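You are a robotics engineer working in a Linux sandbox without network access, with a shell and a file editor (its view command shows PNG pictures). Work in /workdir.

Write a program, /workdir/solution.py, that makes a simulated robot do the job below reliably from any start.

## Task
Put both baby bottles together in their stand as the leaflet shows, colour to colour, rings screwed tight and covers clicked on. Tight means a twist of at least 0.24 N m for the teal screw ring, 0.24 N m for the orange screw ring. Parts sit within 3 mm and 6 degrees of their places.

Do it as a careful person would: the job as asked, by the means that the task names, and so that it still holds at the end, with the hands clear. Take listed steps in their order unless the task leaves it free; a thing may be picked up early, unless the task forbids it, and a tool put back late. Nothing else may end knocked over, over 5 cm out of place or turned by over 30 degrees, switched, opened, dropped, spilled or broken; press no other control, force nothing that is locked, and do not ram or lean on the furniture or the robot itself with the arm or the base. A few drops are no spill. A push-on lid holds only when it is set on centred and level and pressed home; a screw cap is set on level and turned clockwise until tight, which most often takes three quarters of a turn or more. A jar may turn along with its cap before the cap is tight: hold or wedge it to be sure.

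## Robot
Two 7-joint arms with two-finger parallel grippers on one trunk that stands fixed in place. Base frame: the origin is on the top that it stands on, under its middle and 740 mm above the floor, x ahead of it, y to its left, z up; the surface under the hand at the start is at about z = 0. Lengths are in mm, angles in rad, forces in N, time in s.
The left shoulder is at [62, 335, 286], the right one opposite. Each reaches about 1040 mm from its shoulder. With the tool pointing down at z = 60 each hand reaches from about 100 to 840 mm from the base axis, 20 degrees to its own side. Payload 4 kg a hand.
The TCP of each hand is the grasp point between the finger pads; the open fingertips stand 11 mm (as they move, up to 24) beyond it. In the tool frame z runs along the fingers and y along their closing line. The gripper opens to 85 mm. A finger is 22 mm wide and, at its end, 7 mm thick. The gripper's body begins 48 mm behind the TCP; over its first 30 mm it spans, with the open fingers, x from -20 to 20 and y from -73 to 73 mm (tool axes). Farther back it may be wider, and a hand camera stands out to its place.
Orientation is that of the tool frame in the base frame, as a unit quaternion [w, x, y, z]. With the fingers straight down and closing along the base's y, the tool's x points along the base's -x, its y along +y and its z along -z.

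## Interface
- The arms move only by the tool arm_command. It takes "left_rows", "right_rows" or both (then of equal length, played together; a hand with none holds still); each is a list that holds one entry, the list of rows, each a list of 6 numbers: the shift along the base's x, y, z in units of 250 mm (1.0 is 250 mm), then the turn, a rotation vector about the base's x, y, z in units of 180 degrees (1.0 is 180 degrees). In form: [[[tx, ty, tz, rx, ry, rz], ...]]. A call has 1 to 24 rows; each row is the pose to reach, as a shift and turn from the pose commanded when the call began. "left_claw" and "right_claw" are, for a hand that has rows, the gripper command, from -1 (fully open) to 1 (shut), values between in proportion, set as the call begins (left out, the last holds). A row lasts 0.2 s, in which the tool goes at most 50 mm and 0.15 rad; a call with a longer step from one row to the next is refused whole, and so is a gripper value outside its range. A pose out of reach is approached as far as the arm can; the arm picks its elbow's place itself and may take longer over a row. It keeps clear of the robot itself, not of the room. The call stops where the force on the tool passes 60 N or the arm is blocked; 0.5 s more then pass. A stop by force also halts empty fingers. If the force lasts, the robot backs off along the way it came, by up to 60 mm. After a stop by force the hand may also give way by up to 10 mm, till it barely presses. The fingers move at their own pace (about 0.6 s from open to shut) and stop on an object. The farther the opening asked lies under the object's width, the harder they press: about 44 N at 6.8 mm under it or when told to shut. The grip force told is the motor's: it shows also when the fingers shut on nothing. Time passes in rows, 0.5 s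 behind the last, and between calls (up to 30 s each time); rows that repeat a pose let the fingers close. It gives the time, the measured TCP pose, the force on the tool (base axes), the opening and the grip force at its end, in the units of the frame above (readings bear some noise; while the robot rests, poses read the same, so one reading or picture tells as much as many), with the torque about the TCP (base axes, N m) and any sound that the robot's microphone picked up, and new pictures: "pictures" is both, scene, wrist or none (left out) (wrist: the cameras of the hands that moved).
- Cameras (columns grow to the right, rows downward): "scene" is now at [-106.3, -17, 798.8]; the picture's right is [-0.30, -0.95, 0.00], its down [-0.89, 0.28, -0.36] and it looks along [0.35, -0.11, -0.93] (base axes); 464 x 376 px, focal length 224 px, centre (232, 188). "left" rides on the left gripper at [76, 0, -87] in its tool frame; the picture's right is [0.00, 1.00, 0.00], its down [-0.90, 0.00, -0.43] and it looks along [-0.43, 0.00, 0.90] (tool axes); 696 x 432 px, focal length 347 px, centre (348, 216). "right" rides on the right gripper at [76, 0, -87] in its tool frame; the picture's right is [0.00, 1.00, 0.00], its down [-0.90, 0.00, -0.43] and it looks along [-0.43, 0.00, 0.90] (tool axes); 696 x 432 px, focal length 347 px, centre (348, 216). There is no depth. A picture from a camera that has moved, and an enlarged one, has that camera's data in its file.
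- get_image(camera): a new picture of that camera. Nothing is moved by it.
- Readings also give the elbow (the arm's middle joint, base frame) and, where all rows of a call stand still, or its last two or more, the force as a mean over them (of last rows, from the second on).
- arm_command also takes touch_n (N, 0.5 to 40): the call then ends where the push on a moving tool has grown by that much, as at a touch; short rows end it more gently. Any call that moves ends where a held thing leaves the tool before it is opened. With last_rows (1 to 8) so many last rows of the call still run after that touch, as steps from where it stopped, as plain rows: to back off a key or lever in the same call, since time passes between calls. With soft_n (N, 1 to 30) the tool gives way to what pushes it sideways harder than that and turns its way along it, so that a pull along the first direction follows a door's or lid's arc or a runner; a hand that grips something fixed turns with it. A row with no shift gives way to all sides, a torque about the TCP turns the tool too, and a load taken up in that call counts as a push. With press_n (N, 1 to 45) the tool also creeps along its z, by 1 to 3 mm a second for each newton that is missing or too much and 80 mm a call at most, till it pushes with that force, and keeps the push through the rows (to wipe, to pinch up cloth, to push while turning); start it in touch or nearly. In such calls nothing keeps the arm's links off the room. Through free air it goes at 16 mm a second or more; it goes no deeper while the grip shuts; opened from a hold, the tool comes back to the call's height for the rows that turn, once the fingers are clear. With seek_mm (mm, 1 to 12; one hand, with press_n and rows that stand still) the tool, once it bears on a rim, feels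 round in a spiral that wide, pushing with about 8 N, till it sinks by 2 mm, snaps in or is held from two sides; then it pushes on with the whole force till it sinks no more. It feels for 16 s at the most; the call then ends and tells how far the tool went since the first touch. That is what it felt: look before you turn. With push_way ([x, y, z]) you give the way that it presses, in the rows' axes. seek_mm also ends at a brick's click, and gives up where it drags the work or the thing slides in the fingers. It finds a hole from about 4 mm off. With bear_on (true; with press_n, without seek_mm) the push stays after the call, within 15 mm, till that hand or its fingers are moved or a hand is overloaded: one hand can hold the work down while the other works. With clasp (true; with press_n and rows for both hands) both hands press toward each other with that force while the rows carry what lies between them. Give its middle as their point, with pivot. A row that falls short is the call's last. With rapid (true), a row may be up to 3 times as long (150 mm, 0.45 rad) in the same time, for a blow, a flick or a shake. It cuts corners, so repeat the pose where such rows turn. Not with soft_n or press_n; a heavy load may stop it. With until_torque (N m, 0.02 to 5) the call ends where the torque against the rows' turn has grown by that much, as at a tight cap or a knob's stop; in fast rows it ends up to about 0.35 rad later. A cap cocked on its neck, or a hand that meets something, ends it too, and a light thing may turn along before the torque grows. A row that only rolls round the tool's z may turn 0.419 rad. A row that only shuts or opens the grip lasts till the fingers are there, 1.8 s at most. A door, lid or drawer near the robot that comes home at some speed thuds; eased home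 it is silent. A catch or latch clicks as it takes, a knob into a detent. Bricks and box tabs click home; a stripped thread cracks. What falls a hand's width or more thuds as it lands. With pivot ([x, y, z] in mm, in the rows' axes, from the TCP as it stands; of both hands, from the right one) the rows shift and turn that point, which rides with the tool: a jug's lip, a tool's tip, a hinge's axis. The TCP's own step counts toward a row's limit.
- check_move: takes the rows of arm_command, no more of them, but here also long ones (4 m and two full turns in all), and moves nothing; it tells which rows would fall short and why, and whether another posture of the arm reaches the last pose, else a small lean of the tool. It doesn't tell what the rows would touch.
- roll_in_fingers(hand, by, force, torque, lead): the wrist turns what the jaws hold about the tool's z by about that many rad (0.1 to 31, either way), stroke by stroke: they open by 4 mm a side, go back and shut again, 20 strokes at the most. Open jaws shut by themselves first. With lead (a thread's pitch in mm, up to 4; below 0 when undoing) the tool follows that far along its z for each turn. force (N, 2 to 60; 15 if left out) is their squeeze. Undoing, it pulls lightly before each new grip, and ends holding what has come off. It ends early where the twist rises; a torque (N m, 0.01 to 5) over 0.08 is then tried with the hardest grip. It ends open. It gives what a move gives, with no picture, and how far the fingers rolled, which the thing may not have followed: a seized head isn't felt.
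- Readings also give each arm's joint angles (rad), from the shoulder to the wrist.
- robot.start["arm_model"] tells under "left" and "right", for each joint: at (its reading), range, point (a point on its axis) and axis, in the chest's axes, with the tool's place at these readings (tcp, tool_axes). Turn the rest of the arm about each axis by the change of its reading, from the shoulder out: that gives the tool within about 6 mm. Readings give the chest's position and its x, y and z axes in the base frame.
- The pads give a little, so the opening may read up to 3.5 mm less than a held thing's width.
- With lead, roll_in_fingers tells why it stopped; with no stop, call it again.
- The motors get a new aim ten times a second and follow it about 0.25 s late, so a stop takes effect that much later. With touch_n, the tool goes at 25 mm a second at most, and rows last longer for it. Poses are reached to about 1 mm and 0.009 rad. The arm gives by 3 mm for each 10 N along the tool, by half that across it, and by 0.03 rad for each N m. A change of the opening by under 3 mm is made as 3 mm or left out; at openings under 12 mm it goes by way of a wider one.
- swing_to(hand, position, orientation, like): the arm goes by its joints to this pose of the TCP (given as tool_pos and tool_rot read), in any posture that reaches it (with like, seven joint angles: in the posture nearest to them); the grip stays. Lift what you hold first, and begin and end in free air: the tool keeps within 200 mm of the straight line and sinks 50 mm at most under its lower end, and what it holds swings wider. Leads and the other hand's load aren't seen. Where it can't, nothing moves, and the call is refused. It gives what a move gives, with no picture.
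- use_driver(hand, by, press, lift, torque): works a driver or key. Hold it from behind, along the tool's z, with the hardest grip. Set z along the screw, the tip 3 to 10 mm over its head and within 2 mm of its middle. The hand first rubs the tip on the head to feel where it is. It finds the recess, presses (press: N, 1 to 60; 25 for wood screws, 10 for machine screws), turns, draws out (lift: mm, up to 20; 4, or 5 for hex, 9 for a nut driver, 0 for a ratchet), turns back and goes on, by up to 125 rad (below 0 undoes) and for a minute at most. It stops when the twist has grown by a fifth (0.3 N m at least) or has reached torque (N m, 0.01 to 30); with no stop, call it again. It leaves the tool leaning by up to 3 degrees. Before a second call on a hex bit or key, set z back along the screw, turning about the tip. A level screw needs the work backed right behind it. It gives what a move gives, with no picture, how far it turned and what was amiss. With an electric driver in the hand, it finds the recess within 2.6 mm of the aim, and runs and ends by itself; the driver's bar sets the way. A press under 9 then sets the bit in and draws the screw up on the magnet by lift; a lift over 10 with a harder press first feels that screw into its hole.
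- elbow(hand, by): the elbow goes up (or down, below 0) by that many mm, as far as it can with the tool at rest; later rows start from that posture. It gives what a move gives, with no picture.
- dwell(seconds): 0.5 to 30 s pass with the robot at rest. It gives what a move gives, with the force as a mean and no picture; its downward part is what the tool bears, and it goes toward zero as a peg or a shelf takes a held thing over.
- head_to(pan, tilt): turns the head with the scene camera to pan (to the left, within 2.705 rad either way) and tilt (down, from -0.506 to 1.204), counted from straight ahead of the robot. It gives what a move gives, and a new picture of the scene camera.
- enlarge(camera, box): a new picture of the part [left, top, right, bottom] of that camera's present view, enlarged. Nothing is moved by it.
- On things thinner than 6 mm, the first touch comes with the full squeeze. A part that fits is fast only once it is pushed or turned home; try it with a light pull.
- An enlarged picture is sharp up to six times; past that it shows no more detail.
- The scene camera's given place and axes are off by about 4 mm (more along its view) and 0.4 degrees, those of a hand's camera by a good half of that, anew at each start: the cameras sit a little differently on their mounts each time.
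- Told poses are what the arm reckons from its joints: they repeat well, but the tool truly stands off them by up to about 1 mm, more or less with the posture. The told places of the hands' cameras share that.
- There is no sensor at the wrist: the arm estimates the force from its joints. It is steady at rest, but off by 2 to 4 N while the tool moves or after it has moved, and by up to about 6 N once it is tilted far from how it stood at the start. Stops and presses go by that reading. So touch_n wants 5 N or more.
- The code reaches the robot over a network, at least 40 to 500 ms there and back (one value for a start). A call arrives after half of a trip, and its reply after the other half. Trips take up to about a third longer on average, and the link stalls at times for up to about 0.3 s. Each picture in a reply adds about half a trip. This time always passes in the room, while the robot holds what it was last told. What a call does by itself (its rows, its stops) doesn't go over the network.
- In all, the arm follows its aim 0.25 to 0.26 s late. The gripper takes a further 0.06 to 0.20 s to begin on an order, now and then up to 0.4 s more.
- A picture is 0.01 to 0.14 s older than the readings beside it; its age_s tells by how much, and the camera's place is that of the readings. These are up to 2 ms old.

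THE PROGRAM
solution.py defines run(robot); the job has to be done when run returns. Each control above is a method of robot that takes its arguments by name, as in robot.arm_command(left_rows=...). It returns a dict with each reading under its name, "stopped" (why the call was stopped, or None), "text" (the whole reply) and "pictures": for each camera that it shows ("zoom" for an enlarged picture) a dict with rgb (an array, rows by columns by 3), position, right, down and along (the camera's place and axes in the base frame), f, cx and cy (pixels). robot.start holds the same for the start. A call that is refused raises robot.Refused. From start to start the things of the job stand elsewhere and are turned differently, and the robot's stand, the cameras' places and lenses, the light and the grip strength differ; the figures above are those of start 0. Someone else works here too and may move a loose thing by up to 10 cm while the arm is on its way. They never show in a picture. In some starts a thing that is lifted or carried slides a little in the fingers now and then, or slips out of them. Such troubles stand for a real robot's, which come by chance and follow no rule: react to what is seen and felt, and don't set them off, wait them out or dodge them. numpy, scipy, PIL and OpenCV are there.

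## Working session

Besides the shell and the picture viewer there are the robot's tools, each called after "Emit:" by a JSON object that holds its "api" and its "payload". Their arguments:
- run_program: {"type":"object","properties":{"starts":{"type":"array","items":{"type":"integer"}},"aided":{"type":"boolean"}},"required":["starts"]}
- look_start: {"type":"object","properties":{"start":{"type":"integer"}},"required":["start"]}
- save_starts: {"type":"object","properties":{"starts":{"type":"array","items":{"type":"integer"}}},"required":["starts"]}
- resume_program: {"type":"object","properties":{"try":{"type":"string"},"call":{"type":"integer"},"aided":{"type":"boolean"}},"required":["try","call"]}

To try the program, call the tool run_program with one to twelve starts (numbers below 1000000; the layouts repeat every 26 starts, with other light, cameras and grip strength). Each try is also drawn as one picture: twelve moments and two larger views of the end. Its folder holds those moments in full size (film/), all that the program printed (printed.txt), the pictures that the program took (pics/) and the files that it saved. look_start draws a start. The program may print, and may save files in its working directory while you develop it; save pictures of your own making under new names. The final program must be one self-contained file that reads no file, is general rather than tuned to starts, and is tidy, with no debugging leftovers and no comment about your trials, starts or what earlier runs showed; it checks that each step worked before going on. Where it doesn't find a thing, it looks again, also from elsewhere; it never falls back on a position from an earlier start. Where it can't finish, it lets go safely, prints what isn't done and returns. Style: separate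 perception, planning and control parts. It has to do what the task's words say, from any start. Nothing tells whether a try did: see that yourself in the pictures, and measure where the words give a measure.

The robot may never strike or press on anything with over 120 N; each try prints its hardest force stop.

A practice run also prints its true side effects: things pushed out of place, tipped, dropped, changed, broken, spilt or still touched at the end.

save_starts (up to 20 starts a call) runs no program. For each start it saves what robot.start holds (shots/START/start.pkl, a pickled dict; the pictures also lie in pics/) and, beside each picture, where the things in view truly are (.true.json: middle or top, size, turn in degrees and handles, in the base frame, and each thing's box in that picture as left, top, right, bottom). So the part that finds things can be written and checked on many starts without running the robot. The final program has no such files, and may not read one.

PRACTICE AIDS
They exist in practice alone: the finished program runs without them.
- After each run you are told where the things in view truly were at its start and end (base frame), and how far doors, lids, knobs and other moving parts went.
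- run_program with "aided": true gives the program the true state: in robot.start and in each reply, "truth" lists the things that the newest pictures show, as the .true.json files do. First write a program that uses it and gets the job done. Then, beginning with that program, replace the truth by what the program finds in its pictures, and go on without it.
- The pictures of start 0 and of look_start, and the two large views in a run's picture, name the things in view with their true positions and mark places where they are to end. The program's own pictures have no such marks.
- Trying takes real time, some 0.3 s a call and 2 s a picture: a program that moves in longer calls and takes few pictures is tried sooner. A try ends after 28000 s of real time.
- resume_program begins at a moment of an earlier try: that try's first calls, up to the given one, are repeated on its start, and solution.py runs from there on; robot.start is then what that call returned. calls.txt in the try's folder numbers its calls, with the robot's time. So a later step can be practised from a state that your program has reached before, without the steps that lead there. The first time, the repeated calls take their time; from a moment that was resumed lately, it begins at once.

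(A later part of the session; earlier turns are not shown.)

```bash
cd /workdir && sed -n 1,330p src/d_planning.py
```

```text
# ======================================================================================================================
# Planning: arm model, clearance, paths and grasps
# ======================================================================================================================

DOWN = frame(ORIGIN, np.diag([-1.0, 1, -1]))  # the fingers straight down
SPINS = np.linspace(0, 2 * np.pi, 24, endpoint=False)
CAMERA = np.array([76.0, 0, -87])  # in the tool frame
HOVER = 70  # how far the hand stands back to look at what it is about to reach for
SWEEP = 0.24  # how far a ring is turned in one stroke while the other hand holds the bottle


class ArmModel:
    """Kinematics of one arm, for many postures at once."""

    def __init__(self, model, chest):
        rot, shift, points, axes = np.eye(3), np.array(chest, float), [], []
        for at, point, axis in zip(model["at"], np.array(model["point"]), unit(model["axis"])):
            points.append(rot @ point + shift)
            axes.append(rot @ axis)
            back = rot_about(axis, -at)
            shift = shift + rot @ (point - back @ point)
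            rot = rot @ back
        self.points, self.axes = np.array(points), np.array(axes)
        self.tcp = rot @ model["tcp"] + shift
        self.tool = Rotation.from_matrix(rot @ np.array(model["tool_axes"]).T).as_matrix()
        self.low, self.high = np.array(model["range"]).T
        self.signs = np.sign(self.axes.sum(axis=1))
        self.shoulder = np.r_[self.points[0, :2], self.points[1, 2]]
        self.upper, self.fore, self.hand = np.diff(np.r_[self.points[[1, 3, 5], 2], self.tcp[2]])

    def forward(self, q):
        """The tool poses, and a point on each joint's axis with that axis."""
        q = np.atleast_2d(q)
        rot, shift = np.tile(np.eye(3), (len(q), 1, 1)), np.zeros((len(q), 3))
        points, axes = np.empty((len(q), 7, 3)), np.empty((len(q), 7, 3))
        for j in range(7):
            points[:, j] = rot @ self.points[j] + shift
            axes[:, j] = rot @ self.axes[j]
            rot = rot @ rot_about(self.axes[j], q[:, j])
            shift = points[:, j] - rot @ self.points[j]
        return frame(rot @ self.tcp + shift, rot @ self.tool), points, axes

    def follow(self, q, goal, rounds=4):
        """The postures next to q that reach the goals, and by how much they miss them."""
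        q = np.array(np.atleast_2d(q))
        for left in range(rounds, -1, -1):
            tool, points, axes = self.forward(q)
            twist = np.cross(tool[:, :3, :3], goal[..., :3, :3], axis=-2).sum(axis=-1) / 2
            miss = np.c_[goal[..., :3, 3] - tool[:, :3, 3], 300 * twist]
            if left:
                jac = np.concatenate([np.cross(axes, tool[:, None, :3, 3] - points), 300 * axes], axis=2)
                gram = jac.transpose(0, 2, 1) @ jac + 60 * np.eye(6)
                q += np.clip((jac @ np.linalg.solve(gram, miss[..., None]))[..., 0], -0.3, 0.3)
        return q, np.linalg.norm(miss, axis=1)

    def postures(self, goals, swivels=(0, -0.45, 0.45, -0.9, 0.9)):
        """Postures that reach the goals with the elbow swivelled out of its highest place; with each its goal's index."""
        line = goals[:, :3, 3] - self.hand * goals[:, :3, 2] - self.shoulder
        far = np.linalg.norm(line, axis=1)
        bend = np.arccos(np.clip((far**2 - self.upper**2 - self.fore**2) / (2 * self.upper * self.fore), -1, 1))
        near = np.flatnonzero((bend > 0.2) & (bend < self.high[3]))
        index, swivel, back, flip = (g.ravel() for g in np.meshgrid(near, swivels, (1, -1), (1, -1), indexing="ij"))
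        line, far, bend = line[index], far[index], bend[index]
        out = unit(line)
        up = unit(Z - out[:, 2:] * out)
        lift = np.arcsin(self.fore * np.sin(bend) / far)[:, None]
        side = np.cos(swivel)[:, None] * up + np.sin(swivel)[:, None] * np.cross(out, up)
        upper = np.cos(lift) * out + np.sin(lift) * side
        q1, q2 = np.arctan2(back * upper[:, 1], back * upper[:, 0]), back * np.arccos(np.clip(upper[:, 2], -1, 1))
        rot = rot_about(Z, q1) @ rot_about(Y, q2)
        fore = np.einsum("nji,nj->ni", rot, line - self.upper * upper)
        q3 = np.arctan2(fore[:, 1], fore[:, 0])
        m = (rot @ rot_about(Z, q3) @ rot_about(Y, bend)).transpose(0, 2, 1) @ goals[index, :3, :3] @ self.tool.T
        q5, q6 = np.arctan2(flip * m[:, 1, 2], flip * m[:, 0, 2]), flip * np.arccos(np.clip(m[:, 2, 2], -1, 1))
        q7 = np.arctan2(flip * m[:, 2, 1], -flip * m[:, 2, 0])
        q = np.c_[q1, q2, q3, bend, q5, q6, q7] * self.signs
        keep = (self.room(q) > 0.03) & (np.abs(q1) < 2.4) & (np.abs(q3) < 2.2)
        index = index[keep]
        q, miss = self.follow(q[keep], goals[index])
        return index[miss < 1], q[miss < 1]

    def room(self, q):
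        """The least angle that any joint has left to its end."""
        return np.minimum(q - self.low, self.high - q).min(axis=-1)

    def awkwardness(self, q):
        """Grows near the joints' ends and near postures in which a straight move needs fast joints."""
        def under(limit, value):
            return np.maximum(0, 1 - value / limit)
        return 3 * under(0.45, self.room(q)) + 2 * under(0.7, q[:, 3]) + 2 * under(0.45, np.abs(q[:, 5]))

    def balls(self, q, hand):
        """Centres and radii of balls that cover the upper arm (4), the forearm (5) and the given hand."""
        tool, points, _ = self.forward(q)
        shoulder, elbow, wrist = (points[:, j, None] for j in (1, 3, 5))
        upper = shoulder + np.array([0.3, 0.53, 0.77, 1])[:, None] * (elbow - shoulder)
        fore = elbow + np.linspace(0.2, 1, 5)[:, None] * (wrist - elbow)
        centres = np.concatenate([upper, fore, apply(tool, hand[:, :3])], axis=1)
        return centres, np.r_[56, 56, 56, 63, 54, 52, 50, 50, 55, hand[:, 3]]

    def pieces(self, q):
        """Convex pieces that cover the arm, from its column to the fingertips."""
        centres, radii = self.balls(q, np.array([(0, 0, -250, 48), (0, 0, -140, 60), (0, 0, -80, 80), (0, 0, 0, 55.0)]))
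        return sleeve(np.r_[[self.shoulder * (1, 1, 0), self.shoulder], centres[0]], np.r_[55, 55, radii])


class Solid:
    """A convex obstacle, with the gap that close work needs from it and the gap that a path should keep."""

    def __init__(self, points, radius=0.0, rot=np.eye(3), need=3.0, wish=35.0):
        self.normals = DIRECTIONS @ rot.T
        self.offsets = (points @ self.normals.T).max(axis=0) + radius
        self.centre = (points.min(axis=0) + points.max(axis=0)) / 2
        self.size = np.linalg.norm(points - self.centre, axis=1).max() + radius
        self.need, self.wish = need, wish

    @classmethod
    def rod(cls, start, end, radius, need):
        return cls(np.array([start, end], float), radius, along(start, np.subtract(end, start))[:3, :3], need, need + 20)

    def gaps(self, centres, radii):
        offset = centres - self.centre
        gaps = np.sqrt(np.einsum("nsi,nsi->ns", offset, offset)) - self.size - radii
        rows, columns = np.nonzero(gaps < self.wish + 10)
        gaps[rows, columns] = (centres[rows, columns] @ self.normals.T - self.offsets).max(axis=1) - radii[columns]
        return gaps.min(axis=1)


@dataclass
class Wall:
    """All that lies beyond a plane."""
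    normal: np.ndarray
    offset: float
    need: float
    wish: float

    def gaps(self, centres, radii):
        return (self.offset - centres @ self.normal - radii).min(axis=1)


MAST = [Solid(lathe((52, 0), (52, 35)), need=10, wish=30), Solid(box((-130, 72), (-30, 30), (35, 115)), need=12),
        Solid.rod((0, 0, 100), (-150, 0, 700), 28, 25), Solid.rod((-150, 0, 800), (-150, 0, 830), 110, 25)]


def hand_balls(width, load=None):
    """Balls that cover the hand, and points of the load, which is a thing whose pose is in the tool frame."""
    balls = gripper_pieces(width)
    if load:
        points = np.concatenate(load.pieces())[::8]
        balls.append(np.c_[points, np.zeros(len(points))])
    return np.concatenate(balls)


class Space:
    """The free space of one arm."""

    def __init__(self, arm, world, other, other_q, close=(), absent=()):
        """The hand may brush the things in close; those in absent are left out."""
        self.arm = arm
        self.solids = [Wall(-Z, 0, 0.3, 170 if world.missing() else 120)] + MAST
        self.solids += [Wall(normal, offset, 5, 25) for normal, offset, walled in world.edges if walled]
        for thing in world.things:
            if thing not in absent:
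                need = -2.5 if thing in close else 12 if thing.kind == "leaflet" else 3
                self.solids += [Solid(piece, rot=thing.pose[:3, :3], need=need) for piece in thing.pieces()]
        self.column = Solid.rod(arm.shoulder * (1, 1, 0), arm.shoulder, 55, 12)
        self.solids.append(Solid.rod(other.shoulder * (1, 1, 0), other.shoulder, 60, 15))
        tool, points, _ = (value[0] for value in other.forward(other_q))
        joints = [other.shoulder, points[3], points[5], backed(tool, 195)[:3, 3]]
        self.solids += [Solid.rod(a, b, radius, 15) for a, b, radius in zip(joints, joints[1:], (62, 56, 50))]
        *fingers, body = gripper_pieces(66)
        self.solids += [Solid(apply(tool, group[:, :3]), group[:, 3].max(), tool[:3, :3], 6, 20)
                        for group in fingers + list(body[:, None])]
        self.need = np.array([solid.need for solid in self.solids] + [self.column.need, 12])
        self.wish = np.array([solid.wish for solid in self.solids] + [self.column.wish, 30])

    def gaps(self, q, hand):
        """For each posture, the gaps to all obstacles and to the arm itself."""
        centres, radii = self.arm.balls(q, hand)
        own = np.linalg.norm(centres[:, :3, None] - centres[:, None, 9:], axis=3) - radii[:3, None] - radii[9:]
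        gaps = [solid.gaps(centres, radii) for solid in self.solids]
        return np.stack(gaps + [self.column.gaps(centres[:, 5:], radii[5:]), own.min(axis=(1, 2))], axis=1)

    def spare(self, q, hand):
        """The least gap beyond what is needed, the table aside, or below 0 where the arm meets something."""
        spare = self.gaps(q, hand) - self.need
        return np.where(spare[:, 0] < 0, spare[:, 0], spare[:, 1:].min(axis=1))

    def hand_fits(self, tools, hand):
        centres = apply(tools, hand[:, :3])
        return np.all([solid.gaps(centres, hand[:, 3]) > solid.need for solid in self.solids], axis=0)

    def track(self, q, starts, goals, hand):
        """Follows straight moves of the tool. Gives the last postures and a cost, which is infinite where it fails."""
        q, cost = q.copy(), np.zeros(len(q))
        shift = goals[:, :3, 3] - starts[:, :3, 3]
        steps = int(np.linalg.norm(shift, axis=1).max(initial=0) // 36) + 1
        for step in range(1, steps + 1):
            live = np.flatnonzero(np.isfinite(cost))
            after, miss = self.arm.follow(q[live], moved(goals[live], shift[live] * (step / steps - 1)), 3)
            smooth = (miss < 1.5) & (np.abs(after - q[live]).max(axis=1, initial=0) < 0.45)
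            cost[live] = np.maximum(cost[live], np.where(smooth, self.cost(after, hand), np.inf))
            q[live] = after
        return q, cost

    def cost(self, q, hand):
        spare = self.spare(q, hand)
        cost = self.arm.awkwardness(q) + 2 * np.maximum(0, 1 - spare / 15)
        return np.where((spare > 0) & (self.arm.room(q) > 0.07), cost, np.inf)

    def options(self, tools, hand, ways):
        """Postures at the tool poses from which each way, a list of (poses, hand), can be followed.

        Gives the index of the pose, the cost, and the postures at the end of each way."""
        fits = np.flatnonzero(self.hand_fits(tools, hand))
        index, q = self.arm.postures(tools[fits])
        index, ends = fits[index], []
        cost = self.cost(q, hand)
        for way in ways:
            starts, end = tools, q
            for goals, way_hand in way:
                keep = np.isfinite(cost)
                index, cost, q, end, ends = index[keep], cost[keep], q[keep], end[keep], [e[keep] for e in ends]
                end, way_cost = self.track(end, starts[index], goals[index], way_hand)
                cost, starts = np.maximum(cost, way_cost), goals
            ends.append(end)
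        keep = np.isfinite(cost)
        cost = cost + 0.3 * np.abs(q[:, 2])
        return index[keep], cost[keep], [end[keep] for end in ends]

    def path(self, start, goal, hand, rng):
        """Postures between which the joints can move in straight lines from start to goal, or None."""
        at_ends = self.gaps(np.array([start, goal]), hand).min(axis=0)
        for wish in (self.wish, (self.wish + self.need) / 2):
            limit = np.minimum(wish, at_ends - np.clip(0.25 * (at_ends - self.need), 1.5, None))

            def advance(a, b):
                """The farthest free posture on the line from a to b."""
                steps = np.linspace(a, b, int(np.abs(b - a) @ (40, 40, 30, 30, 18, 18, 6) / 1.5) + 2)
                blocked = np.flatnonzero((self.gaps(steps[1:], hand) < limit).any(axis=1))
                return steps[blocked[0]] if len(blocked) else b

            way = self.connect(start, goal, advance, rng)
            if way:
                return self.shorten(way, advance, rng)
        return None

    def connect(self, start, goal, advance, rng):
        """Grows a tree of postures from each end until the two meet."""
        if advance(start, goal) is goal:
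            return [start, goal]
        trees = [[start]], [[goal]]
        for attempt in range(250):
            own, other = trees[attempt % 2], trees[1 - attempt % 2]
            aim = start + rng.random() * (goal - start) + rng.normal(0, 0.3 + attempt / 200, 7)
            aim[1] *= rng.random()
            aim = np.clip(aim, self.arm.low + 0.15, self.arm.high - 0.15)
            branch = min(own, key=lambda b: np.abs(b[-1] - aim).sum())
            new = branch[-1] + 0.85 * (advance(branch[-1], aim) - branch[-1])
            if np.abs(new - branch[-1]).max() > 0.05:
                own.append(branch + [new])
                meet = min(other, key=lambda b: np.abs(b[-1] - new).sum())
                if advance(meet[-1], new) is new:
                    way = own[-1] + meet[::-1]
                    return way if own is trees[0] else way[::-1]
        return None

    def shorten(self, way, advance, rng):
        def free(a, b):
            return advance(a, b) is b
        for _ in range(12):
            for i in range(len(way) - 2, 0, -1):
                before, after = way[i - 1], way[i + 1]
                nearer = way[i] + (before + rng.random() * (after - before) - way[i]) * rng.uniform(0.2, 0.6, 7)
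                if free(before, after):
                    del way[i]
                elif free(before, nearer) and free(nearer, after):
                    way[i] = nearer
        return [q for a, b in zip(way, way[1:]) for q in self.split(a, b)]

    def split(self, a, b):
        """Cuts a joint move into swings in which the tool keeps near a straight line."""
        places = self.arm.forward(np.linspace(a, b, 13))[0][:, :3, 3]
        stray = np.linalg.norm(places - np.linspace(places[0], places[-1], 13), axis=1).max()
        if stray < 130 and places[:, 2].min() > places[[0, -1], 2].min() - 25:
            return [b]
        return self.split(a, (a + b) / 2) + self.split((a + b) / 2, b)


@dataclass
class Grasp:
    side: str
    tool: np.ndarray  # the tool's pose in the part's frame, as the part lies
    hold: np.ndarray  # the part's pose in the tool frame, once it is held
    opening: float
    squeeze: float
    posture: np.ndarray = None  # at the hover pose
    lifted: np.ndarray = None  # the posture after the lift
    lift: float = 0.0
    cost: float = 0.0
    key: tuple = ()
    shove: np.ndarray = None  # a shift over the table that takes the place of the lift


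@dataclass
class Reach:
    side: str
    poses: list  # of the tool, from outside to the grasp
    outside: np.ndarray  # the posture at the first pose
    there: np.ndarray  # and at the last
    cost: float


def pinch(height, width, lean, spin=0.0, depth=5):
    """The tool's pose in a part's frame, with the lowest point of the pads at the given height."""
    corner = (11 - depth) * np.clip(-lean / 0.45, -1, 1)
    drop = depth * np.cos(lean) + (11 - abs(corner)) * abs(np.sin(lean))
    return frame((height + drop) * Z) @ turn(Z, spin) @ turn(Y, lean) @ DOWN @ frame([-corner, 0, depth - finger_tip(width)])


def release_pose(seat, kind, hold):
    """Where a held part is let go: on its seat, but for a vent as far above it as keeps the fingers off the rim."""
    tips = apply(seat @ np.linalg.inv(hold), box((-11, 11), (0,), (finger_tip(FITTINGS[kind].width),)))
    return moved(seat, max(0, RIM + 1.5 - tips[:, 2].min()) * Z) if kind == "vent" else seat


def lays(kind, hold):
    """The poses at the origin in which a part so held can be laid on the table, the best first."""
    leans = np.linspace(-1.3, 1.3, 131)
    poses = turn(Y, leans) @ DOWN @ hold
```

```bash
cd /workdir && sed -n 331,630p src/d_planning.py
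```

```text
    misses = [np.abs(np.arccos(np.clip(poses[:, 2, 2], -1, 1)) - rest) + 0.03 * np.abs(leans) for rest in RESTS[kind]]
    return [resting(kind, poses[np.argmin(miss)]) for miss in misses if miss.min() < 0.15]


class Planner:
    """Chooses hands, grasps and postures. It moves nothing."""

    def __init__(self, arms, world, postures):
        self.arms, self.world, self.postures = arms, world, postures
        self.rng = np.random.default_rng(1)
        self.failed = set()  # keys of grasps that the robot could not carry out

    def other(self, side):
        return next(name for name in self.arms if name != side)

    def space(self, side, other_q=None, **kinds):
        other = self.other(side)
        other_q = self.postures(other) if other_q is None else other_q
        return Space(self.arms[side], self.world, self.arms[other], other_q, **kinds)

    def free_space(self, side, **kinds):
        """The space of an arm while the other one rests."""
        return self.space(side, self.rest(self.other(side)), **kinds)

    def rest(self, side):
        """A raised posture that is out of the other arm's way and out of the head camera's view."""
        arm = self.arms[side]
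        q = np.array([[swing, 0.05, 0, 0.9, 0, 0.5, 0] for swing in (0, 0.3, -0.3, 0.6, -0.6)]) * arm.signs
        centres, radii = arm.balls(q, hand_balls(85))
        gaps = [Wall(normal, offset, 0, 0).gaps(centres[:, 4:], radii[4:]) for normal, offset, walled in self.world.edges if walled]
        q = q[np.argmax(np.min(gaps + [np.full(len(q), 30)], axis=0))]
        q[6] = self.postures(side)[6]
        return q

    def effort(self, side, q):
        return 0.35 * np.abs(q - self.postures(side)).max(axis=-1)

    def lookouts(self, side, point, stand_off, before=()):
        """Postures in which a hand points at a place on the table, with their costs, the best first.

        Its camera should have a clear sight of the place, and from another side than from the points in before."""
        space, point = self.free_space(side), point * (1, 1, 0)
        spins, leans = (grid.ravel() for grid in np.meshgrid(SPINS, (0, 0.45, -0.45, 0.9)))
        tools = frame(point) @ turn(Z, spins) @ turn(Y, leans) @ DOWN @ frame(-stand_off * Z)
        index, cost, (q,) = space.options(tools, hand_balls(85), [[]])
        rays = unit(apply(tools[index], CAMERA[None]) - point)
        sight = point + 15 * Z + rays * np.arange(45, 200, 20)[:, None]
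        cost = cost + self.effort(side, q) + (2 if before else 20) * np.abs(leans[index])
        cost += 3 * np.any([solid.gaps(sight, np.full(sight.shape[1], 10)) < 0 for solid in space.solids], axis=0)
        for eye in before:
            cost += 15 * np.maximum(0, 0.7 - np.arccos(np.minimum(1, rays[:, 0] @ unit(eye - point))))
        return sorted(zip(cost, q), key=lambda option: option[0])

    def lookout(self, point, before=()):
        """An arm and a posture in which its camera has a place on the table well in view, or None."""
        found = [(cost, side, q) for side in self.arms for cost, q in self.lookouts(side, point, 250, before)[:1]]
        return min(found, key=lambda option: option[0])[1:] if found else None

    def roll_overs(self, side):
        """Crisp things, each with postures in which the hand points at it and which differ by a roll of the wrist."""
        found, space = [], self.free_space(side)
        for thing in self.world.all("ring") + self.world.all("teat"):
            for cost, q in self.lookouts(side, thing.middle(), 145)[:1]:
                rolled = np.c_[np.tile(q[:6], (21, 1)), np.linspace(2, -2, 21) * (1 if q[6] > 0 else -1)]
                if space.spare(rolled, hand_balls(85)).min() > 12:
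                    found.append((cost + 100 * (thing.kind != "ring"), thing, rolled[::10]))
        return [option[1:] for option in sorted(found, key=lambda option: option[0])]

    def ways_to_grip(self, part):
        """Groups of grasps from which the part can be mounted; within a group they differ by a spin about its axis."""
        fit = FITTINGS[part.kind]
        for rank, lean in enumerate(fit.leans):
            tools = np.array([pinch(fit.grip_at, fit.width, lean, spin, fit.depth) for spin in SPINS])
            level = np.abs((part.pose @ tools)[:, 2, 1])
            yield lean, tools, np.linalg.inv(tools[0]), 0.45 * rank + 6 * level, fit.width + 20, fit.squeeze

    def ways_to_fetch(self, part):
        """Groups of grasps that are only good for moving a tipped part over the table. A lying vent is taken by its
        tube, which the closing fingers swing into line; all else by its belly."""
        if part.kind == "vent" and abs(tilt_of(part.pose) - RESTS["vent"][0]) < 0.02:
            skews, heading = np.linspace(-1, 1, 15), np.arctan2(part.pose[1, 2], part.pose[0, 2])
            tube = np.linalg.inv(part.pose) @ frame(apply(part.pose, 40 * Z[None])[0] * (1, 1, 0))
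            for lean, spin in [(0, 0), (0.5, 0)] + [(lean, np.pi) for lean in (0, 0.5, 0.8, 1.0, 1.12)]:
                tools = tube @ [pinch(2, 7, lean, heading + spin + skew) for skew in skews]
                yield (lean, spin), tools, np.linalg.inv(tools[len(skews) // 2]), 1 + lean + 4 * np.abs(skews), 48, 2
        elif tilt_of(part.pose) > 0.1:
            height, width = BELLIES[part.kind]
            for lean in np.outer((0.8, 1.2, 1.6, 2.0, 2.4, 2.8), (1, -1)).ravel():
                tools = frame(height * Z) @ turn(Z, SPINS) @ turn(Y, lean) @ DOWN @ frame((7 - finger_tip(width)) * Z)
                axes = (part.pose @ tools)[:, 2]
                yield ("belly", lean), tools, np.linalg.inv(tools[0]), 3 + axes[:, 2] + 6 * np.abs(axes[:, 1]), width + 16, width - 5

    def pushes(self, part):
        """The shifts of a part over the table by which it meets nothing, with their costs, the best first."""
        points, found = np.concatenate(part.pieces())[::4], []
        solids = self.free_space("left", absent=[part]).solids[1:]
        for shift in circle(45, 0, count=12):
            swept = points + np.linspace(0, 1, 5)[:, None, None] * shift
            gaps = np.min([solid.gaps(swept, np.zeros(len(points))) for solid in solids], axis=0)
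            end = part.middle() + shift
            reach = min(np.linalg.norm((end - arm.shoulder)[:2]) for arm in self.arms.values())
            if gaps.min() > min(2, gaps[0] - 1) and all(end @ normal < offset - 40 for normal, offset, _ in self.world.edges):
                found.append((abs(reach - 450) / 20 - min(gaps[-1], 50) / 15 + self.rng.random(), shift))
        return sorted(found, key=lambda option: option[0])

    def nudge(self, part):
        """For a part that no grasp reaches: a push with the shut fingers toward a handier place, or None."""
        spins, leans = (grid.ravel() for grid in np.meshgrid(SPINS, (0, 0.5, 0.9, 1.1)))
        pokes = np.array([pinch(max(3, part.middle()[2] - 10), 0, lean, spin) for spin, lean in zip(spins, leans)])
        hand, points = hand_balls(0), np.concatenate(part.pieces()) - part.middle()
        for _, shift in self.pushes(part):
            way, found = unit(shift), []
            behind = (points[np.abs(points @ np.cross(way, Z)) < 15] @ way).min(initial=-10) - 18
            tools, stroke = frame((part.middle() + behind * way) * (1, 1, 0)) @ pokes, shift + 10 * way
            for side in self.arms:
                fits = np.all([self.free_space(side).hand_fits(backed(tools, back), hand) for back in (0, 20, 45)], axis=0)
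                index, cost, (hover, _) = self.free_space(side, absent=[part]).options(
                    tools, hand, [[(backed(tools, HOVER), hand)], [(moved(tools, stroke), hand)]])
                found += [Grasp(side, np.linalg.inv(part.pose) @ tools[i], None, 0, 0, q, cost=c + leans[i],
                                key=(part, side, tuple(shift), i), shove=stroke) for i, c, q in zip(index, cost, hover) if fits[i]]
            if found := [grasp for grasp in found if grasp.key not in self.failed]:
                return min(found, key=lambda grasp: grasp.cost)
        return None

    def picks(self, side, part, ways, count=40):
        """For each group of grasps, those that the arm can reach and lift from, the best first."""
        space = self.free_space(side, close=[part] + self.world.mounted(part.well or ""))
        for name, tools, hold, costs, opening, squeeze in ways:
            world_tools, hand = part.pose @ tools, hand_balls(opening)
            for lift in (max(110, 50 + FITTINGS[part.kind].entry), 60)[:1 if part.well else 2]:
                index, cost, (hover, lifted) = space.options(
                    world_tools, hand, [[(backed(world_tools, HOVER), hand)], [(moved(world_tools, lift * Z), hand)]])
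                if len(index):
                    break
            cost = cost + costs[index] + self.effort(side, hover)
            grasps = [Grasp(side, tools[index[i]], hold, opening, squeeze, hover[i], lifted[i], lift, cost[i],
                            (part, side, name, index[i])) for i in np.argsort(cost)]
            grasps = [grasp for grasp in grasps if grasp.key not in self.failed][:count]
            if grasps:
                yield grasps

    def places(self, side, part, hold, goal, entry, well=None):
        """Ways to set a held part down at the goal, turned at will about the vertical.

        Gives the tool poses, their costs and the postures from which the hand looks before it goes down."""
        space = self.free_space(side, close=self.world.mounted(well or ""), absent=[part])
        width = FITTINGS[part.kind].width
        hand, loaded = hand_balls(width + 14), hand_balls(width, Thing(part.kind, hold))
        tools = frame(goal[:3, 3]) @ turn(Z, SPINS) @ frame(ORIGIN, goal[:3, :3]) @ np.linalg.inv(hold)
        above = moved(tools, (entry + 12) * Z)
        index, cost, (look,) = space.options(tools, hand, [[(above, hand), (backed(above, HOVER), loaded)]])
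        return tools[index], cost, look

    def mountings(self, side, part, hold, well):
        seat = self.world.seat(part.kind, well)
        goal = release_pose(seat, part.kind, hold)
        return self.places(side, part, hold, goal, FITTINGS[part.kind].entry - distance(goal, seat), well)

    def direct(self, part, well):
        """The best grasp with which one arm can both take the part and mount it, or None."""
        best = None
        for side in self.arms:
            idle = 0.8 * (np.abs(self.postures(side) - self.rest(side)).max() < 0.2)
            ways = (way for way in self.ways_to_grip(part) if not best or way[3].min() + idle < best.cost - 1)
            for grasps in self.picks(side, part, ways):
                _, costs, looks = self.mountings(side, part, grasps[0].hold, well)
                for grasp in grasps if len(costs) else ():
                    grasp.cost += idle + (costs + 0.35 * np.abs(looks - grasp.lifted).max(axis=1)).min()
                    best = grasp if not best or grasp.cost < best.cost else best
        return best

    def free_spots(self, part, side):
        """Clear places on the table for the part, the handiest first."""
        spots = np.array([(x, y, 0.0) for x in range(120, 800, 30) for y in range(-600, 601, 30)])
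        solids = self.free_space(side, absent=[part]).solids[1:]
        clear = np.min([solid.gaps(spots[:, None] + 20 * Z, np.zeros(1)) for solid in solids]
                       + [offset - spots @ normal - 40 for normal, offset, _ in self.world.edges], axis=0)
        reach = np.array([np.linalg.norm((spots - arm.shoulder)[:, :2], axis=1) for arm in self.arms.values()])
        cost = np.abs(reach - 430).max(axis=0) / 100 + np.maximum(0, 110 - clear) / 15 + self.rng.random(len(spots))
        return spots[clear > 60][np.argsort(cost[clear > 60])]

    def set_down(self, side, part, hold, well=None):
        """A place on the table for a held part; with a well, one from which it can be mounted there.

        Gives the tool pose and the posture above it, or None."""
        for lying in lays(part.kind, hold):
            middle = replace(part, pose=lying).middle() * (1, 1, 0)
            for spot in self.free_spots(part, side)[:8]:
                goal = moved(lying, spot - middle)
                pivot = frame(np.linalg.inv(goal)[:3] @ np.r_[spot, 1])
                tools, costs, looks = self.places(side, part, hold @ pivot, goal @ pivot, 30)
                for i in np.argsort(costs + self.effort(side, looks))[:12:4]:
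                    before, part.pose = part.pose, tools[i] @ hold
                    good = not well or self.direct(part, well)
                    part.pose = before
                    if good:
                        return tools[i], looks[i]
        return None

    def relay(self, part, well):
        """A grasp with which the part can be moved to a handier place, or None."""
        ways = list(self.ways_to_grip(part)) + list(self.ways_to_fetch(part))
        grasps = [group[0] for side in self.arms for group in self.picks(side, part, ways)]
        for grasp in sorted(grasps, key=lambda g: g.cost)[:10]:
            if self.set_down(grasp.side, part, grasp.hold, well):
                return grasp
        return None

    def slide(self, thing, shift):
        """A grasp with which an upright thing is slid over the table by the shift, or None."""
        ways = list(self.ways_to_grip(thing))
        for grasp in sorted((group[0] for side in self.arms for group in self.picks(side, thing, ways)), key=lambda g: g.cost):
            space, tool = self.free_space(grasp.side, absent=[thing]), (thing.pose @ grasp.tool)[None]
            hand = hand_balls(grasp.opening, Thing(thing.kind, np.linalg.inv(moved(tool[0], -Z)) @ thing.pose))
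            if len(space.options(tool, hand, [[(moved(tool, shift), hand), (backed(moved(tool, shift), HOVER), hand)]])[0]):
                return replace(grasp, shove=shift + 0.5 * Z)
        return None

    def make_room(self, part, well):
        """A neighbour that keeps the hands from a part, with a grasp that slides it aside a little; or None."""
        def takeable():
            return self.direct(part, well) or self.relay(part, well)

        others = [thing for thing in self.world.things if thing is not part and thing.kind in FITTINGS
                  and not thing.well and thing.home is None and tilt_of(thing.pose) < 0.1]
        for thing in sorted(others, key=lambda thing: distance(thing.pose, part.pose))[:3]:
            home, shifts = thing.pose, circle(40, 0, count=8)
            thing.pose = moved(home, 2000 * Z)
            grasp = takeable()
            if grasp:
                way = (part.pose @ grasp.tool)[:3, 2]
                off_line = np.abs(np.cross(home[:3, 3] + shifts - part.middle(), way)[:, 2])
            for shift in shifts[np.argsort(-off_line)[:5]] if grasp else ():
                thing.pose = moved(home, shift)
                good, thing.pose = takeable(), home
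                slide = good and self.slide(thing, shift)
                if slide:
                    return slide, thing
            thing.pose = home
        return None

    def from_above(self, thing, height, width, opening, leans):
        """The ways to bring the fingertips straight down to a height on a mounted thing, the best first.

        Gives the side, the tool pose and the posture above it."""
        hand, found = hand_balls(opening), []
        for lean, lift in ((lean, lift) for lift in (50, 25, 12) for lean in leans):
            tools = frame(thing.pose[:3, 3]) @ np.array([pinch(height, width, lean, spin) for spin in SPINS])
            for side in self.arms:
                space = self.free_space(side, close=self.world.mounted(thing.well))
                index, cost, (above,) = space.options(tools, hand, [[(moved(tools, lift * Z), hand)]])
                found += zip(cost + self.effort(side, above) + 3 * lean - lift / 25, [side] * len(index), tools[index], above)
        return [option[1:] for option in sorted(found, key=lambda option: option[0])]

    def free_roll(self, side, q, well):
        """How far the wrist can roll from q, against the clock and with it, as seen from above."""
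        arm, angles = self.arms[side], np.arange(0, 5.6, 0.1)
        space = self.free_space(side, close=self.world.mounted(well))
        clockwise = -np.sign(arm.forward(q)[2][0, 6, 2])
        free = []
        for way in (-clockwise, clockwise):
            rolled = q + np.outer(way * angles, np.eye(7)[6])
            spare = space.spare(rolled, hand_balls(64))
            good = (spare > min(0, spare[0] - 2)) & (np.abs(rolled[:, 6]) < max(2.65, abs(q[6]) + 0.01))
            free.append(angles[max(0, np.argmin(np.r_[good, False]) - 1)])
        return free

    def reaches(self, side, space, thing, leans, tools, sweep):
        """Ways in to grasps of a mounted thing, from which the hand can also turn it clockwise by the sweep."""
        centre, hand = frame(thing.pose[:3, 3]), hand_balls(70)
        tools = centre @ (turn(Z, SPINS) @ tools[:, None]).reshape(-1, 4, 4)
        near = backed(tools, 62)
        far, swept = moved(near, 50 * Z), centre @ turn(Z, -sweep) @ np.linalg.inv(centre) @ tools
        index, cost, (there, _, outside) = space.options(tools, hand, [[], [(swept, hand)], [(near, hand), (far, hand)]])
        cost = cost + self.effort(side, outside) + 1.5 * np.abs(np.repeat(leans, len(SPINS)) - leans[0])[index]
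        return [Reach(side, [far[i], near[i], tools[i]], *rest) for i, *rest in zip(index, outside, there, cost)]

    def twisting(self, bottle, ring):
        """Ways for one hand to hold a mounted bottle from the side, and for the other to twist its ring; or None."""
        fit, stack = FITTINGS["ring"], self.world.mounted(ring.well)
        flat, steep = (1.5, 1.3, 1.1, 0.9, -1.1, -0.9), (0, 0.4, -0.4, 0.8, 1.2)
        on_bottle = frame(56 * Z) @ turn(Y, flat) @ DOWN @ frame(-6 * Z)
        on_ring = np.array([pinch(fit.grip_at, fit.width, lean) for lean in steep])
        holds = [hold for side in self.arms
                 for hold in self.reaches(side, self.free_space(side, close=[bottle]), bottle, flat, on_bottle, 0)]
        pairs, tried = [], []
        for hold in sorted(holds, key=lambda hold: hold.cost + self.rng.random()):
            if not any(hold.side == other.side and np.allclose(hold.poses[0], other.poses[0]) for other in tried):
                tried.append(hold)
                side = self.other(hold.side)
                twists = self.reaches(side, self.space(side, hold.there, close=stack), ring, steep, on_ring, SWEEP)
                pairs += [(hold, twist) for twist in twists]
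            if pairs and len(tried) >= 4:
                break
        return min(pairs, key=lambda pair: pair[0].cost + pair[1].cost + 0.5 * self.rng.random(), default=None)
```

```bash
cd /workdir && sed -n 1,330p src/c_perception.py
```

```text
# ======================================================================================================================
# Perception: the shapes are fitted to the edges in the pictures
# ======================================================================================================================

OPPONENT = np.array([[1 / 3, 1, 0], [1 / 3, -1, -1], [1 / 3, 0, 1]])  # brightness, red over green, blue over green
BRIGHT = np.array([1.6, 0, 0])
PALENESS = (2.5, -1.5, 1.5)  # sets a tipped bottle off from wood and from the stand
GREENNESS = (0.03, -1, -1)  # sets a teat off from wood, grey and blue alike, also in the shade
CONTRASTS = {  # of each thing to the table top, in those three channels
    ("bottle", None): (0.25, -0.12, 0.1), ("vent", None): (0.2, -0.58, 0.54), ("teat", None): (0.45, -0.14, -0.08),
    ("ring", "teal"): (0.1, -0.78, 0.25), ("ring", "orange"): (0.1, 0.23, -0.5), ("stand", None): (0.0, -0.22, 0.21),
    ("cover", "teal"): (0.23, -0.48, 0.21), ("cover", "orange"): (0.22, 0.055, -0.1), ("holder", None): (0.8, -0.17, 0.13),
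    ("table", None): (-0.2, 0.18, -0.08),
}
CIRCLES = {  # bright edges on the end faces: radius (below 0 round a hole), height, x, and how far they show in colour
    "bottle": [(20, 106.3, 0, 0), (-17.9, 106.3, 0, 0)],
    "stand": [(radius, 34, x, 0) for radius in (32.5, -29.6) for x in WELLS.values()],
    "ring": [(-14.9, 20.4, 0, 1), (-21, 0, 0, 0), (26.3, 0, 0, 0)],
}

OFFSETS = np.arange(-8.0, 9)  # pixels across an edge of the model at which the picture's is sought
BLUR = 0.6  # by how much an edge may stand off from the model's
SUNK = {"bottle": 37, "vent": RIM - 1}  # the heights up to which mounted parts are inside of others

# How far a fit may move a thing: along and about the axes of a pivot.
ON_TABLE = (15, 15, 0.05, 0.001, 0.001, 0.3)
LEVEL = (10, 10, 0.02, 0.001, 0.001, 0.001)
UPRIGHT = (10, 10, 10, 0.001, 0.001, 0.001)
ASKEW = (5, 5, 5, 0.02, 0.02, 0.001)
ANY_WAY = (5, 5, 5, 0.1, 0.1, 0.1)


class View:
    """A picture with its camera."""

    def __init__(self, picture, robot=(), correction=ORIGIN):
        self.eye = np.array(picture["position"]) + correction
        self.axes = Rotation.from_matrix(np.c_[picture["right"], picture["down"], picture["along"]]).as_matrix()
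        self.f, self.centre = picture["f"], np.array([picture["cx"], picture["cy"]]) - 0.5
        self.rgb = cv2.GaussianBlur(picture["rgb"].astype(np.float32), (0, 0), 0.7)
        self.colour = cv2.transform(np.log(self.rgb + 12), OPPONENT.T)
        self.level = cv2.GaussianBlur(self.rgb, (0, 0), 5)
        self.robot = list(robot)  # convex pieces that hide what is behind them
        self.held = []  # convex pieces that are in front of all else
        self.free = np.ones(self.rgb.shape[:2], np.uint8)  # a mask of what is heeded

    def project(self, points):
        local = (points - self.eye) @ self.axes
        return np.clip(self.centre + self.f * local[..., :2] / np.maximum(local[..., 2:], 1), -30000, 30000)

    def depth(self, points):
        return (points - self.eye) @ self.axes[:, 2]

    def covered(self, pieces, margin=0):
        """A mask of the outlines of convex pieces."""
        mask = np.zeros(self.rgb.shape[:2], np.uint8)
        for piece in pieces:
            ahead = self.depth(piece) - 10
            front, back, share = piece[ahead > 0, None], piece[ahead <= 0], ahead[ahead > 0, None, None]
            if len(front):
                cut = front + (back - front) * share / (share - ahead[ahead <= 0, None])
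                hull = cv2.convexHull(self.project(np.r_[front[:, 0], cut.reshape(-1, 3)]).round().astype(np.int32))
                cv2.fillConvexPoly(mask, hull, 1)
                cv2.polylines(mask, [hull], True, 1, 2 * margin + 1)
        return mask

    def without(self, things=(), before=None, blanks=()):
        """This view less the pieces in blanks and what the robot and the things hide, if they are nearer than a point."""
        pieces = self.robot + [piece for thing in things for piece in thing.pieces()]
        if before is not None:
            pieces = [piece for piece in pieces if self.range(piece.mean(axis=0)) < self.range(before)]
        view = copy(self)
        view.free = self.free & (1 - self.covered(self.held + pieces, 2)) & (1 - self.covered(blanks, 3))
        return view

    def shows(self, pixels):
        inside = np.all((pixels > 2) & (pixels < np.array(self.free.shape[::-1]) - 3), axis=-1)
        return inside & (self.read(self.free, pixels) > 0)

    def frames(self, thing):
        """Whether a thing is wholly in front of the camera and some of it in the picture."""
        return self.depth(np.concatenate(thing.pieces())).min() > 15 and self.covered(thing.pieces()).sum() > 100

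    def range(self, point):
        return np.linalg.norm(point - self.eye)

    def read(self, image, pixels):
        """The values of an image at the pixels, which are 0 outside of it."""
        grid = pixels.astype(np.float32).reshape(len(pixels), -1, 2)
        return cv2.remap(image, grid, None, cv2.INTER_LINEAR).reshape(pixels.shape[:-1] + image.shape[2:])


def mosaic(tiles):
    """Joins enlarged pictures of one view."""
    f = tiles[0]["f"]
    scales = [f / tile["f"] for tile in tiles]
    corners = np.array([-scale * np.array([tile["cx"], tile["cy"]]) for tile, scale in zip(tiles, scales)])
    origin = corners.min(axis=0)
    size = (corners.max(axis=0) - origin + tiles[0]["rgb"].shape[1::-1]).astype(int)
    rgb = np.zeros((size[1], size[0], 3), np.uint8)
    for tile, scale, corner in zip(tiles, scales, corners):
        warp = np.c_[scale * np.eye(2), corner - origin + (scale - 1) / 2]
        cv2.warpAffine(tile["rgb"], warp, tuple(size), rgb, borderMode=cv2.BORDER_TRANSPARENT)
    return {**tiles[0], "rgb": rgb, "cx": -origin[0], "cy": -origin[1]}


def windows(view, table):
    """The parts of the picture that, enlarged, show the table in enough detail."""
    mask = view.covered([np.r_[piece, piece + 60 * Z] for piece in table.pieces()])
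    left, top, width, height = cv2.boundingRect(mask)
    size = (np.array(mask.shape[::-1]) * view.f / 680).astype(int)
    xs, ys = (np.linspace(start, start + max(0, span - step), int(span / (step - 2)) + 1).astype(int)
              for start, span, step in zip((left, top), (width, height), size))
    return [(x, y, x + size[0], y + size[1]) for x in xs for y in ys if mask[y:y + size[1], x:x + size[0]].mean() > 0.02]


def model(kind, colour):
    return Thing(kind, resting(kind, np.eye(4)), colour)


def contrast(thing):
    return np.array(CONTRASTS.get((thing.kind, thing.colour)) or CONTRASTS[thing.kind, None])


def tint(thing):
    """The weights that make a change of colour 1 if it is the thing's contrast."""
    weights = contrast(thing) / np.square([0.35, 0.06, 0.06])
    if thing.kind == "teat" or (thing.kind == "bottle" and tilt_of(thing.pose) > 0.5):
        weights = np.array(GREENNESS if thing.kind == "teat" else PALENESS)
    return weights / (weights @ contrast(thing))


class Outline:
    """Points on the edges that a thing shows, with their normals in the picture and the change of colour across them."""

    def __init__(self, view, thing):
        self.view, pieces = view, thing.pieces()
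        spacing = np.linalg.norm(np.ptp(np.concatenate(pieces), axis=0)) / 45
        loops = [piece[cv2.convexHull(view.project(piece).astype(np.float32), returnPoints=False)[:, 0]] for piece in pieces]
        hulls = [self.sides(loop) for loop in loops]
        found = []
        for loop, hull in zip(loops, hulls):
            points, normals = self.walk(loop, spacing)
            outer = np.ones(len(points), bool)
            for inward, offsets in (other for other in hulls if other is not hull):
                outer &= (view.project(points) @ inward.T - offsets).max(axis=1) > 0.7
            found.append((points[outer], normals[outer], np.tile(tint(thing), (outer.sum(), 1))))
        outer = sum(len(points) for points, _, _ in found)
        for radius, height, x, share in CIRCLES.get(thing.kind, ()):
            loop, face = apply(thing.pose, circle(abs(radius), height, x)), 1 if height else -1
            if face * unit(view.eye - loop[0]) @ thing.pose[:3, 2] > 0.25:
                points, normals = self.walk(loop[::-face], spacing)
                found.append((points, normals * np.sign(radius), np.tile(share * tint(thing) + BRIGHT, (len(points), 1))))
        points, normals, tints = (np.concatenate(column) for column in zip(*found))
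        bare = points[:, 2] > (SUNK.get(thing.kind, 0) if thing.well else -np.inf)
        self.points, self.normals, self.tints = points[bare], normals[bare], tints[bare]
        blur = np.where((np.flatnonzero(bare) < outer) & (thing.kind == "bottle"), 3.0, BLUR)
        self.halves = np.maximum(1.1, blur * view.f / view.range(thing.middle()))

    def sides(self, loop):
        """The outward normals and the offsets of a convex loop's sides in the picture."""
        pixels = self.view.project(loop)
        normals = unit((np.roll(pixels, -1, axis=0) - pixels) @ [[0, -1], [1, 0]])
        return normals, (normals * pixels).sum(axis=1)

    def walk(self, loop, spacing):
        steps = np.roll(loop, -1, axis=0) - loop
        lengths = np.linalg.norm(np.cross(steps, unit(loop - self.view.eye)), axis=1)
        ends = np.cumsum(lengths)
        at = np.arange(spacing / 2, ends[-1], spacing)
        side = np.searchsorted(ends, at)
        return loop[side] + steps[side] * (1 - (ends[side] - at) / lengths[side])[:, None], self.sides(loop)[0][side]

    def steps(self, pixels, half=0.0):
        """How strongly the colour changes as it should, across the edges at pixels of the shape (points, places, 2)."""
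        across = (np.maximum(half, self.halves)[:, None] * self.normals)[:, None]
        change = self.view.read(self.view.rgb, pixels - across) - self.view.read(self.view.rgb, pixels + across)
        change /= self.view.read(self.view.level, pixels) + 12
        return np.maximum(np.einsum("npc,nc->np", change, self.tints @ OPPONENT.T), 0)


@dataclass
class Match:
    pose: np.ndarray
    score: float  # the share of the edges in sight that the picture bears out
    shown: float  # the share of the edges that are in sight

    def holds(self):
        return self.shown > 0.25 and self.score > 0.46 + 0.2 * max(0, 1 - self.shown / 0.6)

    def fails(self):
        return self.shown > 0.5 and not self.holds()

    def worth(self):
        return self.score * min(1, self.shown + 0.35)


def scan(views, thing, shifts):
    """The best matches of a thing on a grid of shifts."""
    flat, steps, sight = shifts.reshape(-1, 3), [], []
    for view in views:
        outline = Outline(view, thing)
        pixels = view.project(outline.points[:, None] + flat)
        steps.append(outline.steps(pixels, 0.6 * np.linalg.norm(flat[1] - flat[0]) * view.f / view.range(thing.middle())))
        sight.append(view.shows(pixels))
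    steps, sight = np.concatenate(steps), np.concatenate(sight)
    sums = (np.minimum(steps / 0.6, 1) * sight).sum(axis=0)
    scores = sums / (sight.sum(axis=0) + 0.15 * len(sight)) - 0.03 * np.linalg.norm(flat, axis=1) / np.abs(flat).max()
    peaks = np.flatnonzero(scores == ndimage.maximum_filter(scores.reshape(shifts.shape[:-1]), 3).ravel())
    return [Match(moved(thing.pose, flat[i]), scores[i], sight[:, i].mean()) for i in peaks[np.argsort(-scores[peaks])[:3]]]


def probe(view, thing):
    """Points on a thing's edges; whether they are in sight; the steps of colour across them, at the OFFSETS; and by how
    many pixels each moves outward for a shift along each axis."""
    outline = Outline(view, thing)
    pixels = view.project(outline.points)
    sight = view.shows(pixels)
    steps = outline.steps(pixels[:, None] + OFFSETS[:, None] * outline.normals[:, None]) * sight[:, None]
    rays = np.c_[outline.normals, -((pixels - view.centre) * outline.normals).sum(axis=1) / view.f]
    return outline.points, sight, steps, (rays * view.f / np.maximum(view.depth(outline.points), 1)[:, None]) @ view.axes.T


def fit(views, thing, slack, pivot=None):
    """Draws a thing onto the edges next to its own."""
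    pivot = frame(thing.middle()) if pivot is None else pivot
    local, change, prior = np.linalg.inv(pivot) @ thing.pose, np.zeros(6), 1 / np.square(slack)
    for spread in (3.5, 2.5, 2, 1.5, 1.2, 1.2, 1.2, 0):
        pose = pivot @ frame(change[:3], Rotation.from_rotvec(change[3:]).as_matrix()) @ local
        points, sight, steps, pulls = map(np.concatenate, zip(*(probe(view, replace(thing, pose=pose)) for view in views)))
        if not spread or sight.sum() < 8:
            return Match(pose, np.minimum(steps[:, OFFSETS == 0] / 0.35, 1).sum() / max(8, sight.sum()), sight.mean())
        votes = steps**2 * np.exp(-OFFSETS**2 / (2 * spread**2))
        misses = votes @ OFFSETS / (votes.sum(axis=1) + 1e-6)
        weights = np.minimum(votes.sum(axis=1) / 0.2, 1) / (1 + (misses / spread)**2) * 150 * len(views) / len(points)
        pulls, arms = pulls @ pivot[:3, :3], (points - pivot[:3, 3]) @ pivot[:3, :3] - change[:3]
        jac = np.c_[pulls, np.cross(arms, pulls)]
        change += np.linalg.solve((jac.T * weights) @ jac + np.diag(prior), jac.T @ (weights * misses) - prior * change)


def leaders(matches, count):
    """The poses of the best matches."""
    matches = sorted(matches, key=Match.worth, reverse=True)[:count]
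    return [match.pose for match in matches if match.worth() >= 0.8 * matches[0].worth()]


def locate(views, thing, poses, reach, slack, pivot=None):
    """The best match of a thing near one of the poses. It is sought within reach, level or in the pivot's x-z plane."""
    pixel = views[0].range(Thing(thing.kind, poses[0]).middle()) / views[0].f
    poses = [pose for pose in poses if all(view.frames(Thing(thing.kind, pose)) for view in views)]
    while poses and reach > 2.2 * pixel:
        step = max(reach / 7.01, min(1.5 * pixel, reach / 2.01))
        shifts = plane_grid(ORIGIN, reach, step)
        shifts = shifts if pivot is None else shifts[..., [0, 2, 1]] @ pivot[:3, :3].T
        poses, reach = leaders([match for pose in poses for match in scan(views, replace(thing, pose=pose), shifts)], 4), step
    return max((fit(views, replace(thing, pose=pose), slack, pivot) for pose in poses), key=Match.worth,
               default=Match(thing.pose, 0, 0))


def plane_grid(centre, half, step):
    ticks = step * np.arange(-(half // step), half // step + 1)
    x, y = np.meshgrid(centre[0] + ticks, centre[1] + ticks)
    return np.stack([x, y, np.zeros_like(x)], axis=-1)


def wood_votes(view):
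    """An image that is 1 where the picture has the colour of the table top, -1 where not, and 0 where it is hidden."""
    red, free = np.log((view.rgb[..., 0] + 1) / (view.rgb[..., 1] + 1)), view.without().free
    pixels = view.project(plane_grid((300, 0), 250, 10))
    wood, room = np.median(view.read(red, pixels)[view.read(free, pixels) > 0]), np.percentile(red, 45)
    return np.where(red > (wood + room) / 2, 1, -1).astype(np.float32) * free


def find_table(view, votes):
    """The table, with x along its length."""
    def best(angles, step):
        found = []
        for angle in angles:
            pose = turn(Z, angle)
            grid = apply(pose, plane_grid(450 * pose[0, :3], 1100, step))
            weighted = view.read(votes, view.project(grid)) / np.maximum(view.depth(grid) / 1000, 0.5)**3
            size = (round(TABLE[0] / step), round(TABLE[1] / step))
            sums = cv2.boxFilter(weighted, -1, size, borderType=cv2.BORDER_CONSTANT)
            found.append((sums.max(), angle, frame(grid.reshape(-1, 3)[np.argmax(sums)]) @ pose))
        return max(found, key=lambda option: option[0])[1:]

    angle, _ = best(np.radians(np.arange(0, 180, 5)), 20)
    return Thing("table", best(angle + np.radians(np.arange(-4, 4.1, 0.5)), 5)[1])


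def find_leaflet(view, votes, table):
    """The leaflet, where it best explains what covers the table top."""
    gains = np.where(votes > 0, -1, -votes * view.covered(table.pieces()))

    def gain(place):
        leaflet = Thing("leaflet", table.pose @ frame([*place[:2], 0]) @ turn(Z, place[2] + np.pi * (place[1] < 0)))
        return (view.covered(leaflet.pieces()) * gains).sum(), tuple(place), leaflet

    best = max(gain((x, y, 0)) for x in range(-400, 401, 50) for y in (-300, -240, -180, 180, 240, 300))
    for step in (24, 12, 12, 6):
        best = max(gain(place) for place in best[1] + box((-step, 0, step), (-step, 0, step), (-step / 200, 0, step / 200)))
    return best[2]


class TableMap:
    """The table top as a view shows it from near enough, in its contrast to the bare wood."""
    STEP = 4

    def __init__(self, view, table, known):
        x, y = np.meshgrid(*(np.arange(-length / 2 + 10, length / 2 - 10, self.STEP) for length in TABLE))
        self.view, self.points = view, apply(table.pose, np.stack([x, y, 0 * x], axis=-1))
        pixels, ranges = view.project(self.points), np.linalg.norm(self.points - view.eye, axis=-1)
        self.open = (ranges < 2.3 * min(view.f, view.eye[2])) & view.without(known).shows(pixels)
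        colour = view.read(view.colour, pixels)
        self.wood = np.median(colour[self.open], axis=0) if self.open.any() else ORIGIN
        self.contrast = colour - self.wood

    def spots(self, thing):
        """The places where the thing's colour stands out most from what is round it, at the height of its middle."""
        size = extent(thing.kind)[:2].min()
        heights = relief(likeness(self.contrast, thing), self.open, size / self.STEP)
        peaks = (heights > 0.13) & (heights == ndimage.maximum_filter(heights, int(size / self.STEP)))
        points = self.points[peaks][np.argsort(-heights[peaks])[:10]]
        return points + (self.view.eye - points) * thing.middle()[2] / self.view.eye[2]


def unlikeness(seen, usual):
    spread = 0.02 + 0.3 * np.linalg.norm(usual[1:])
    return np.linalg.norm((seen - usual) / (0.45, spread, spread), axis=-1)
```

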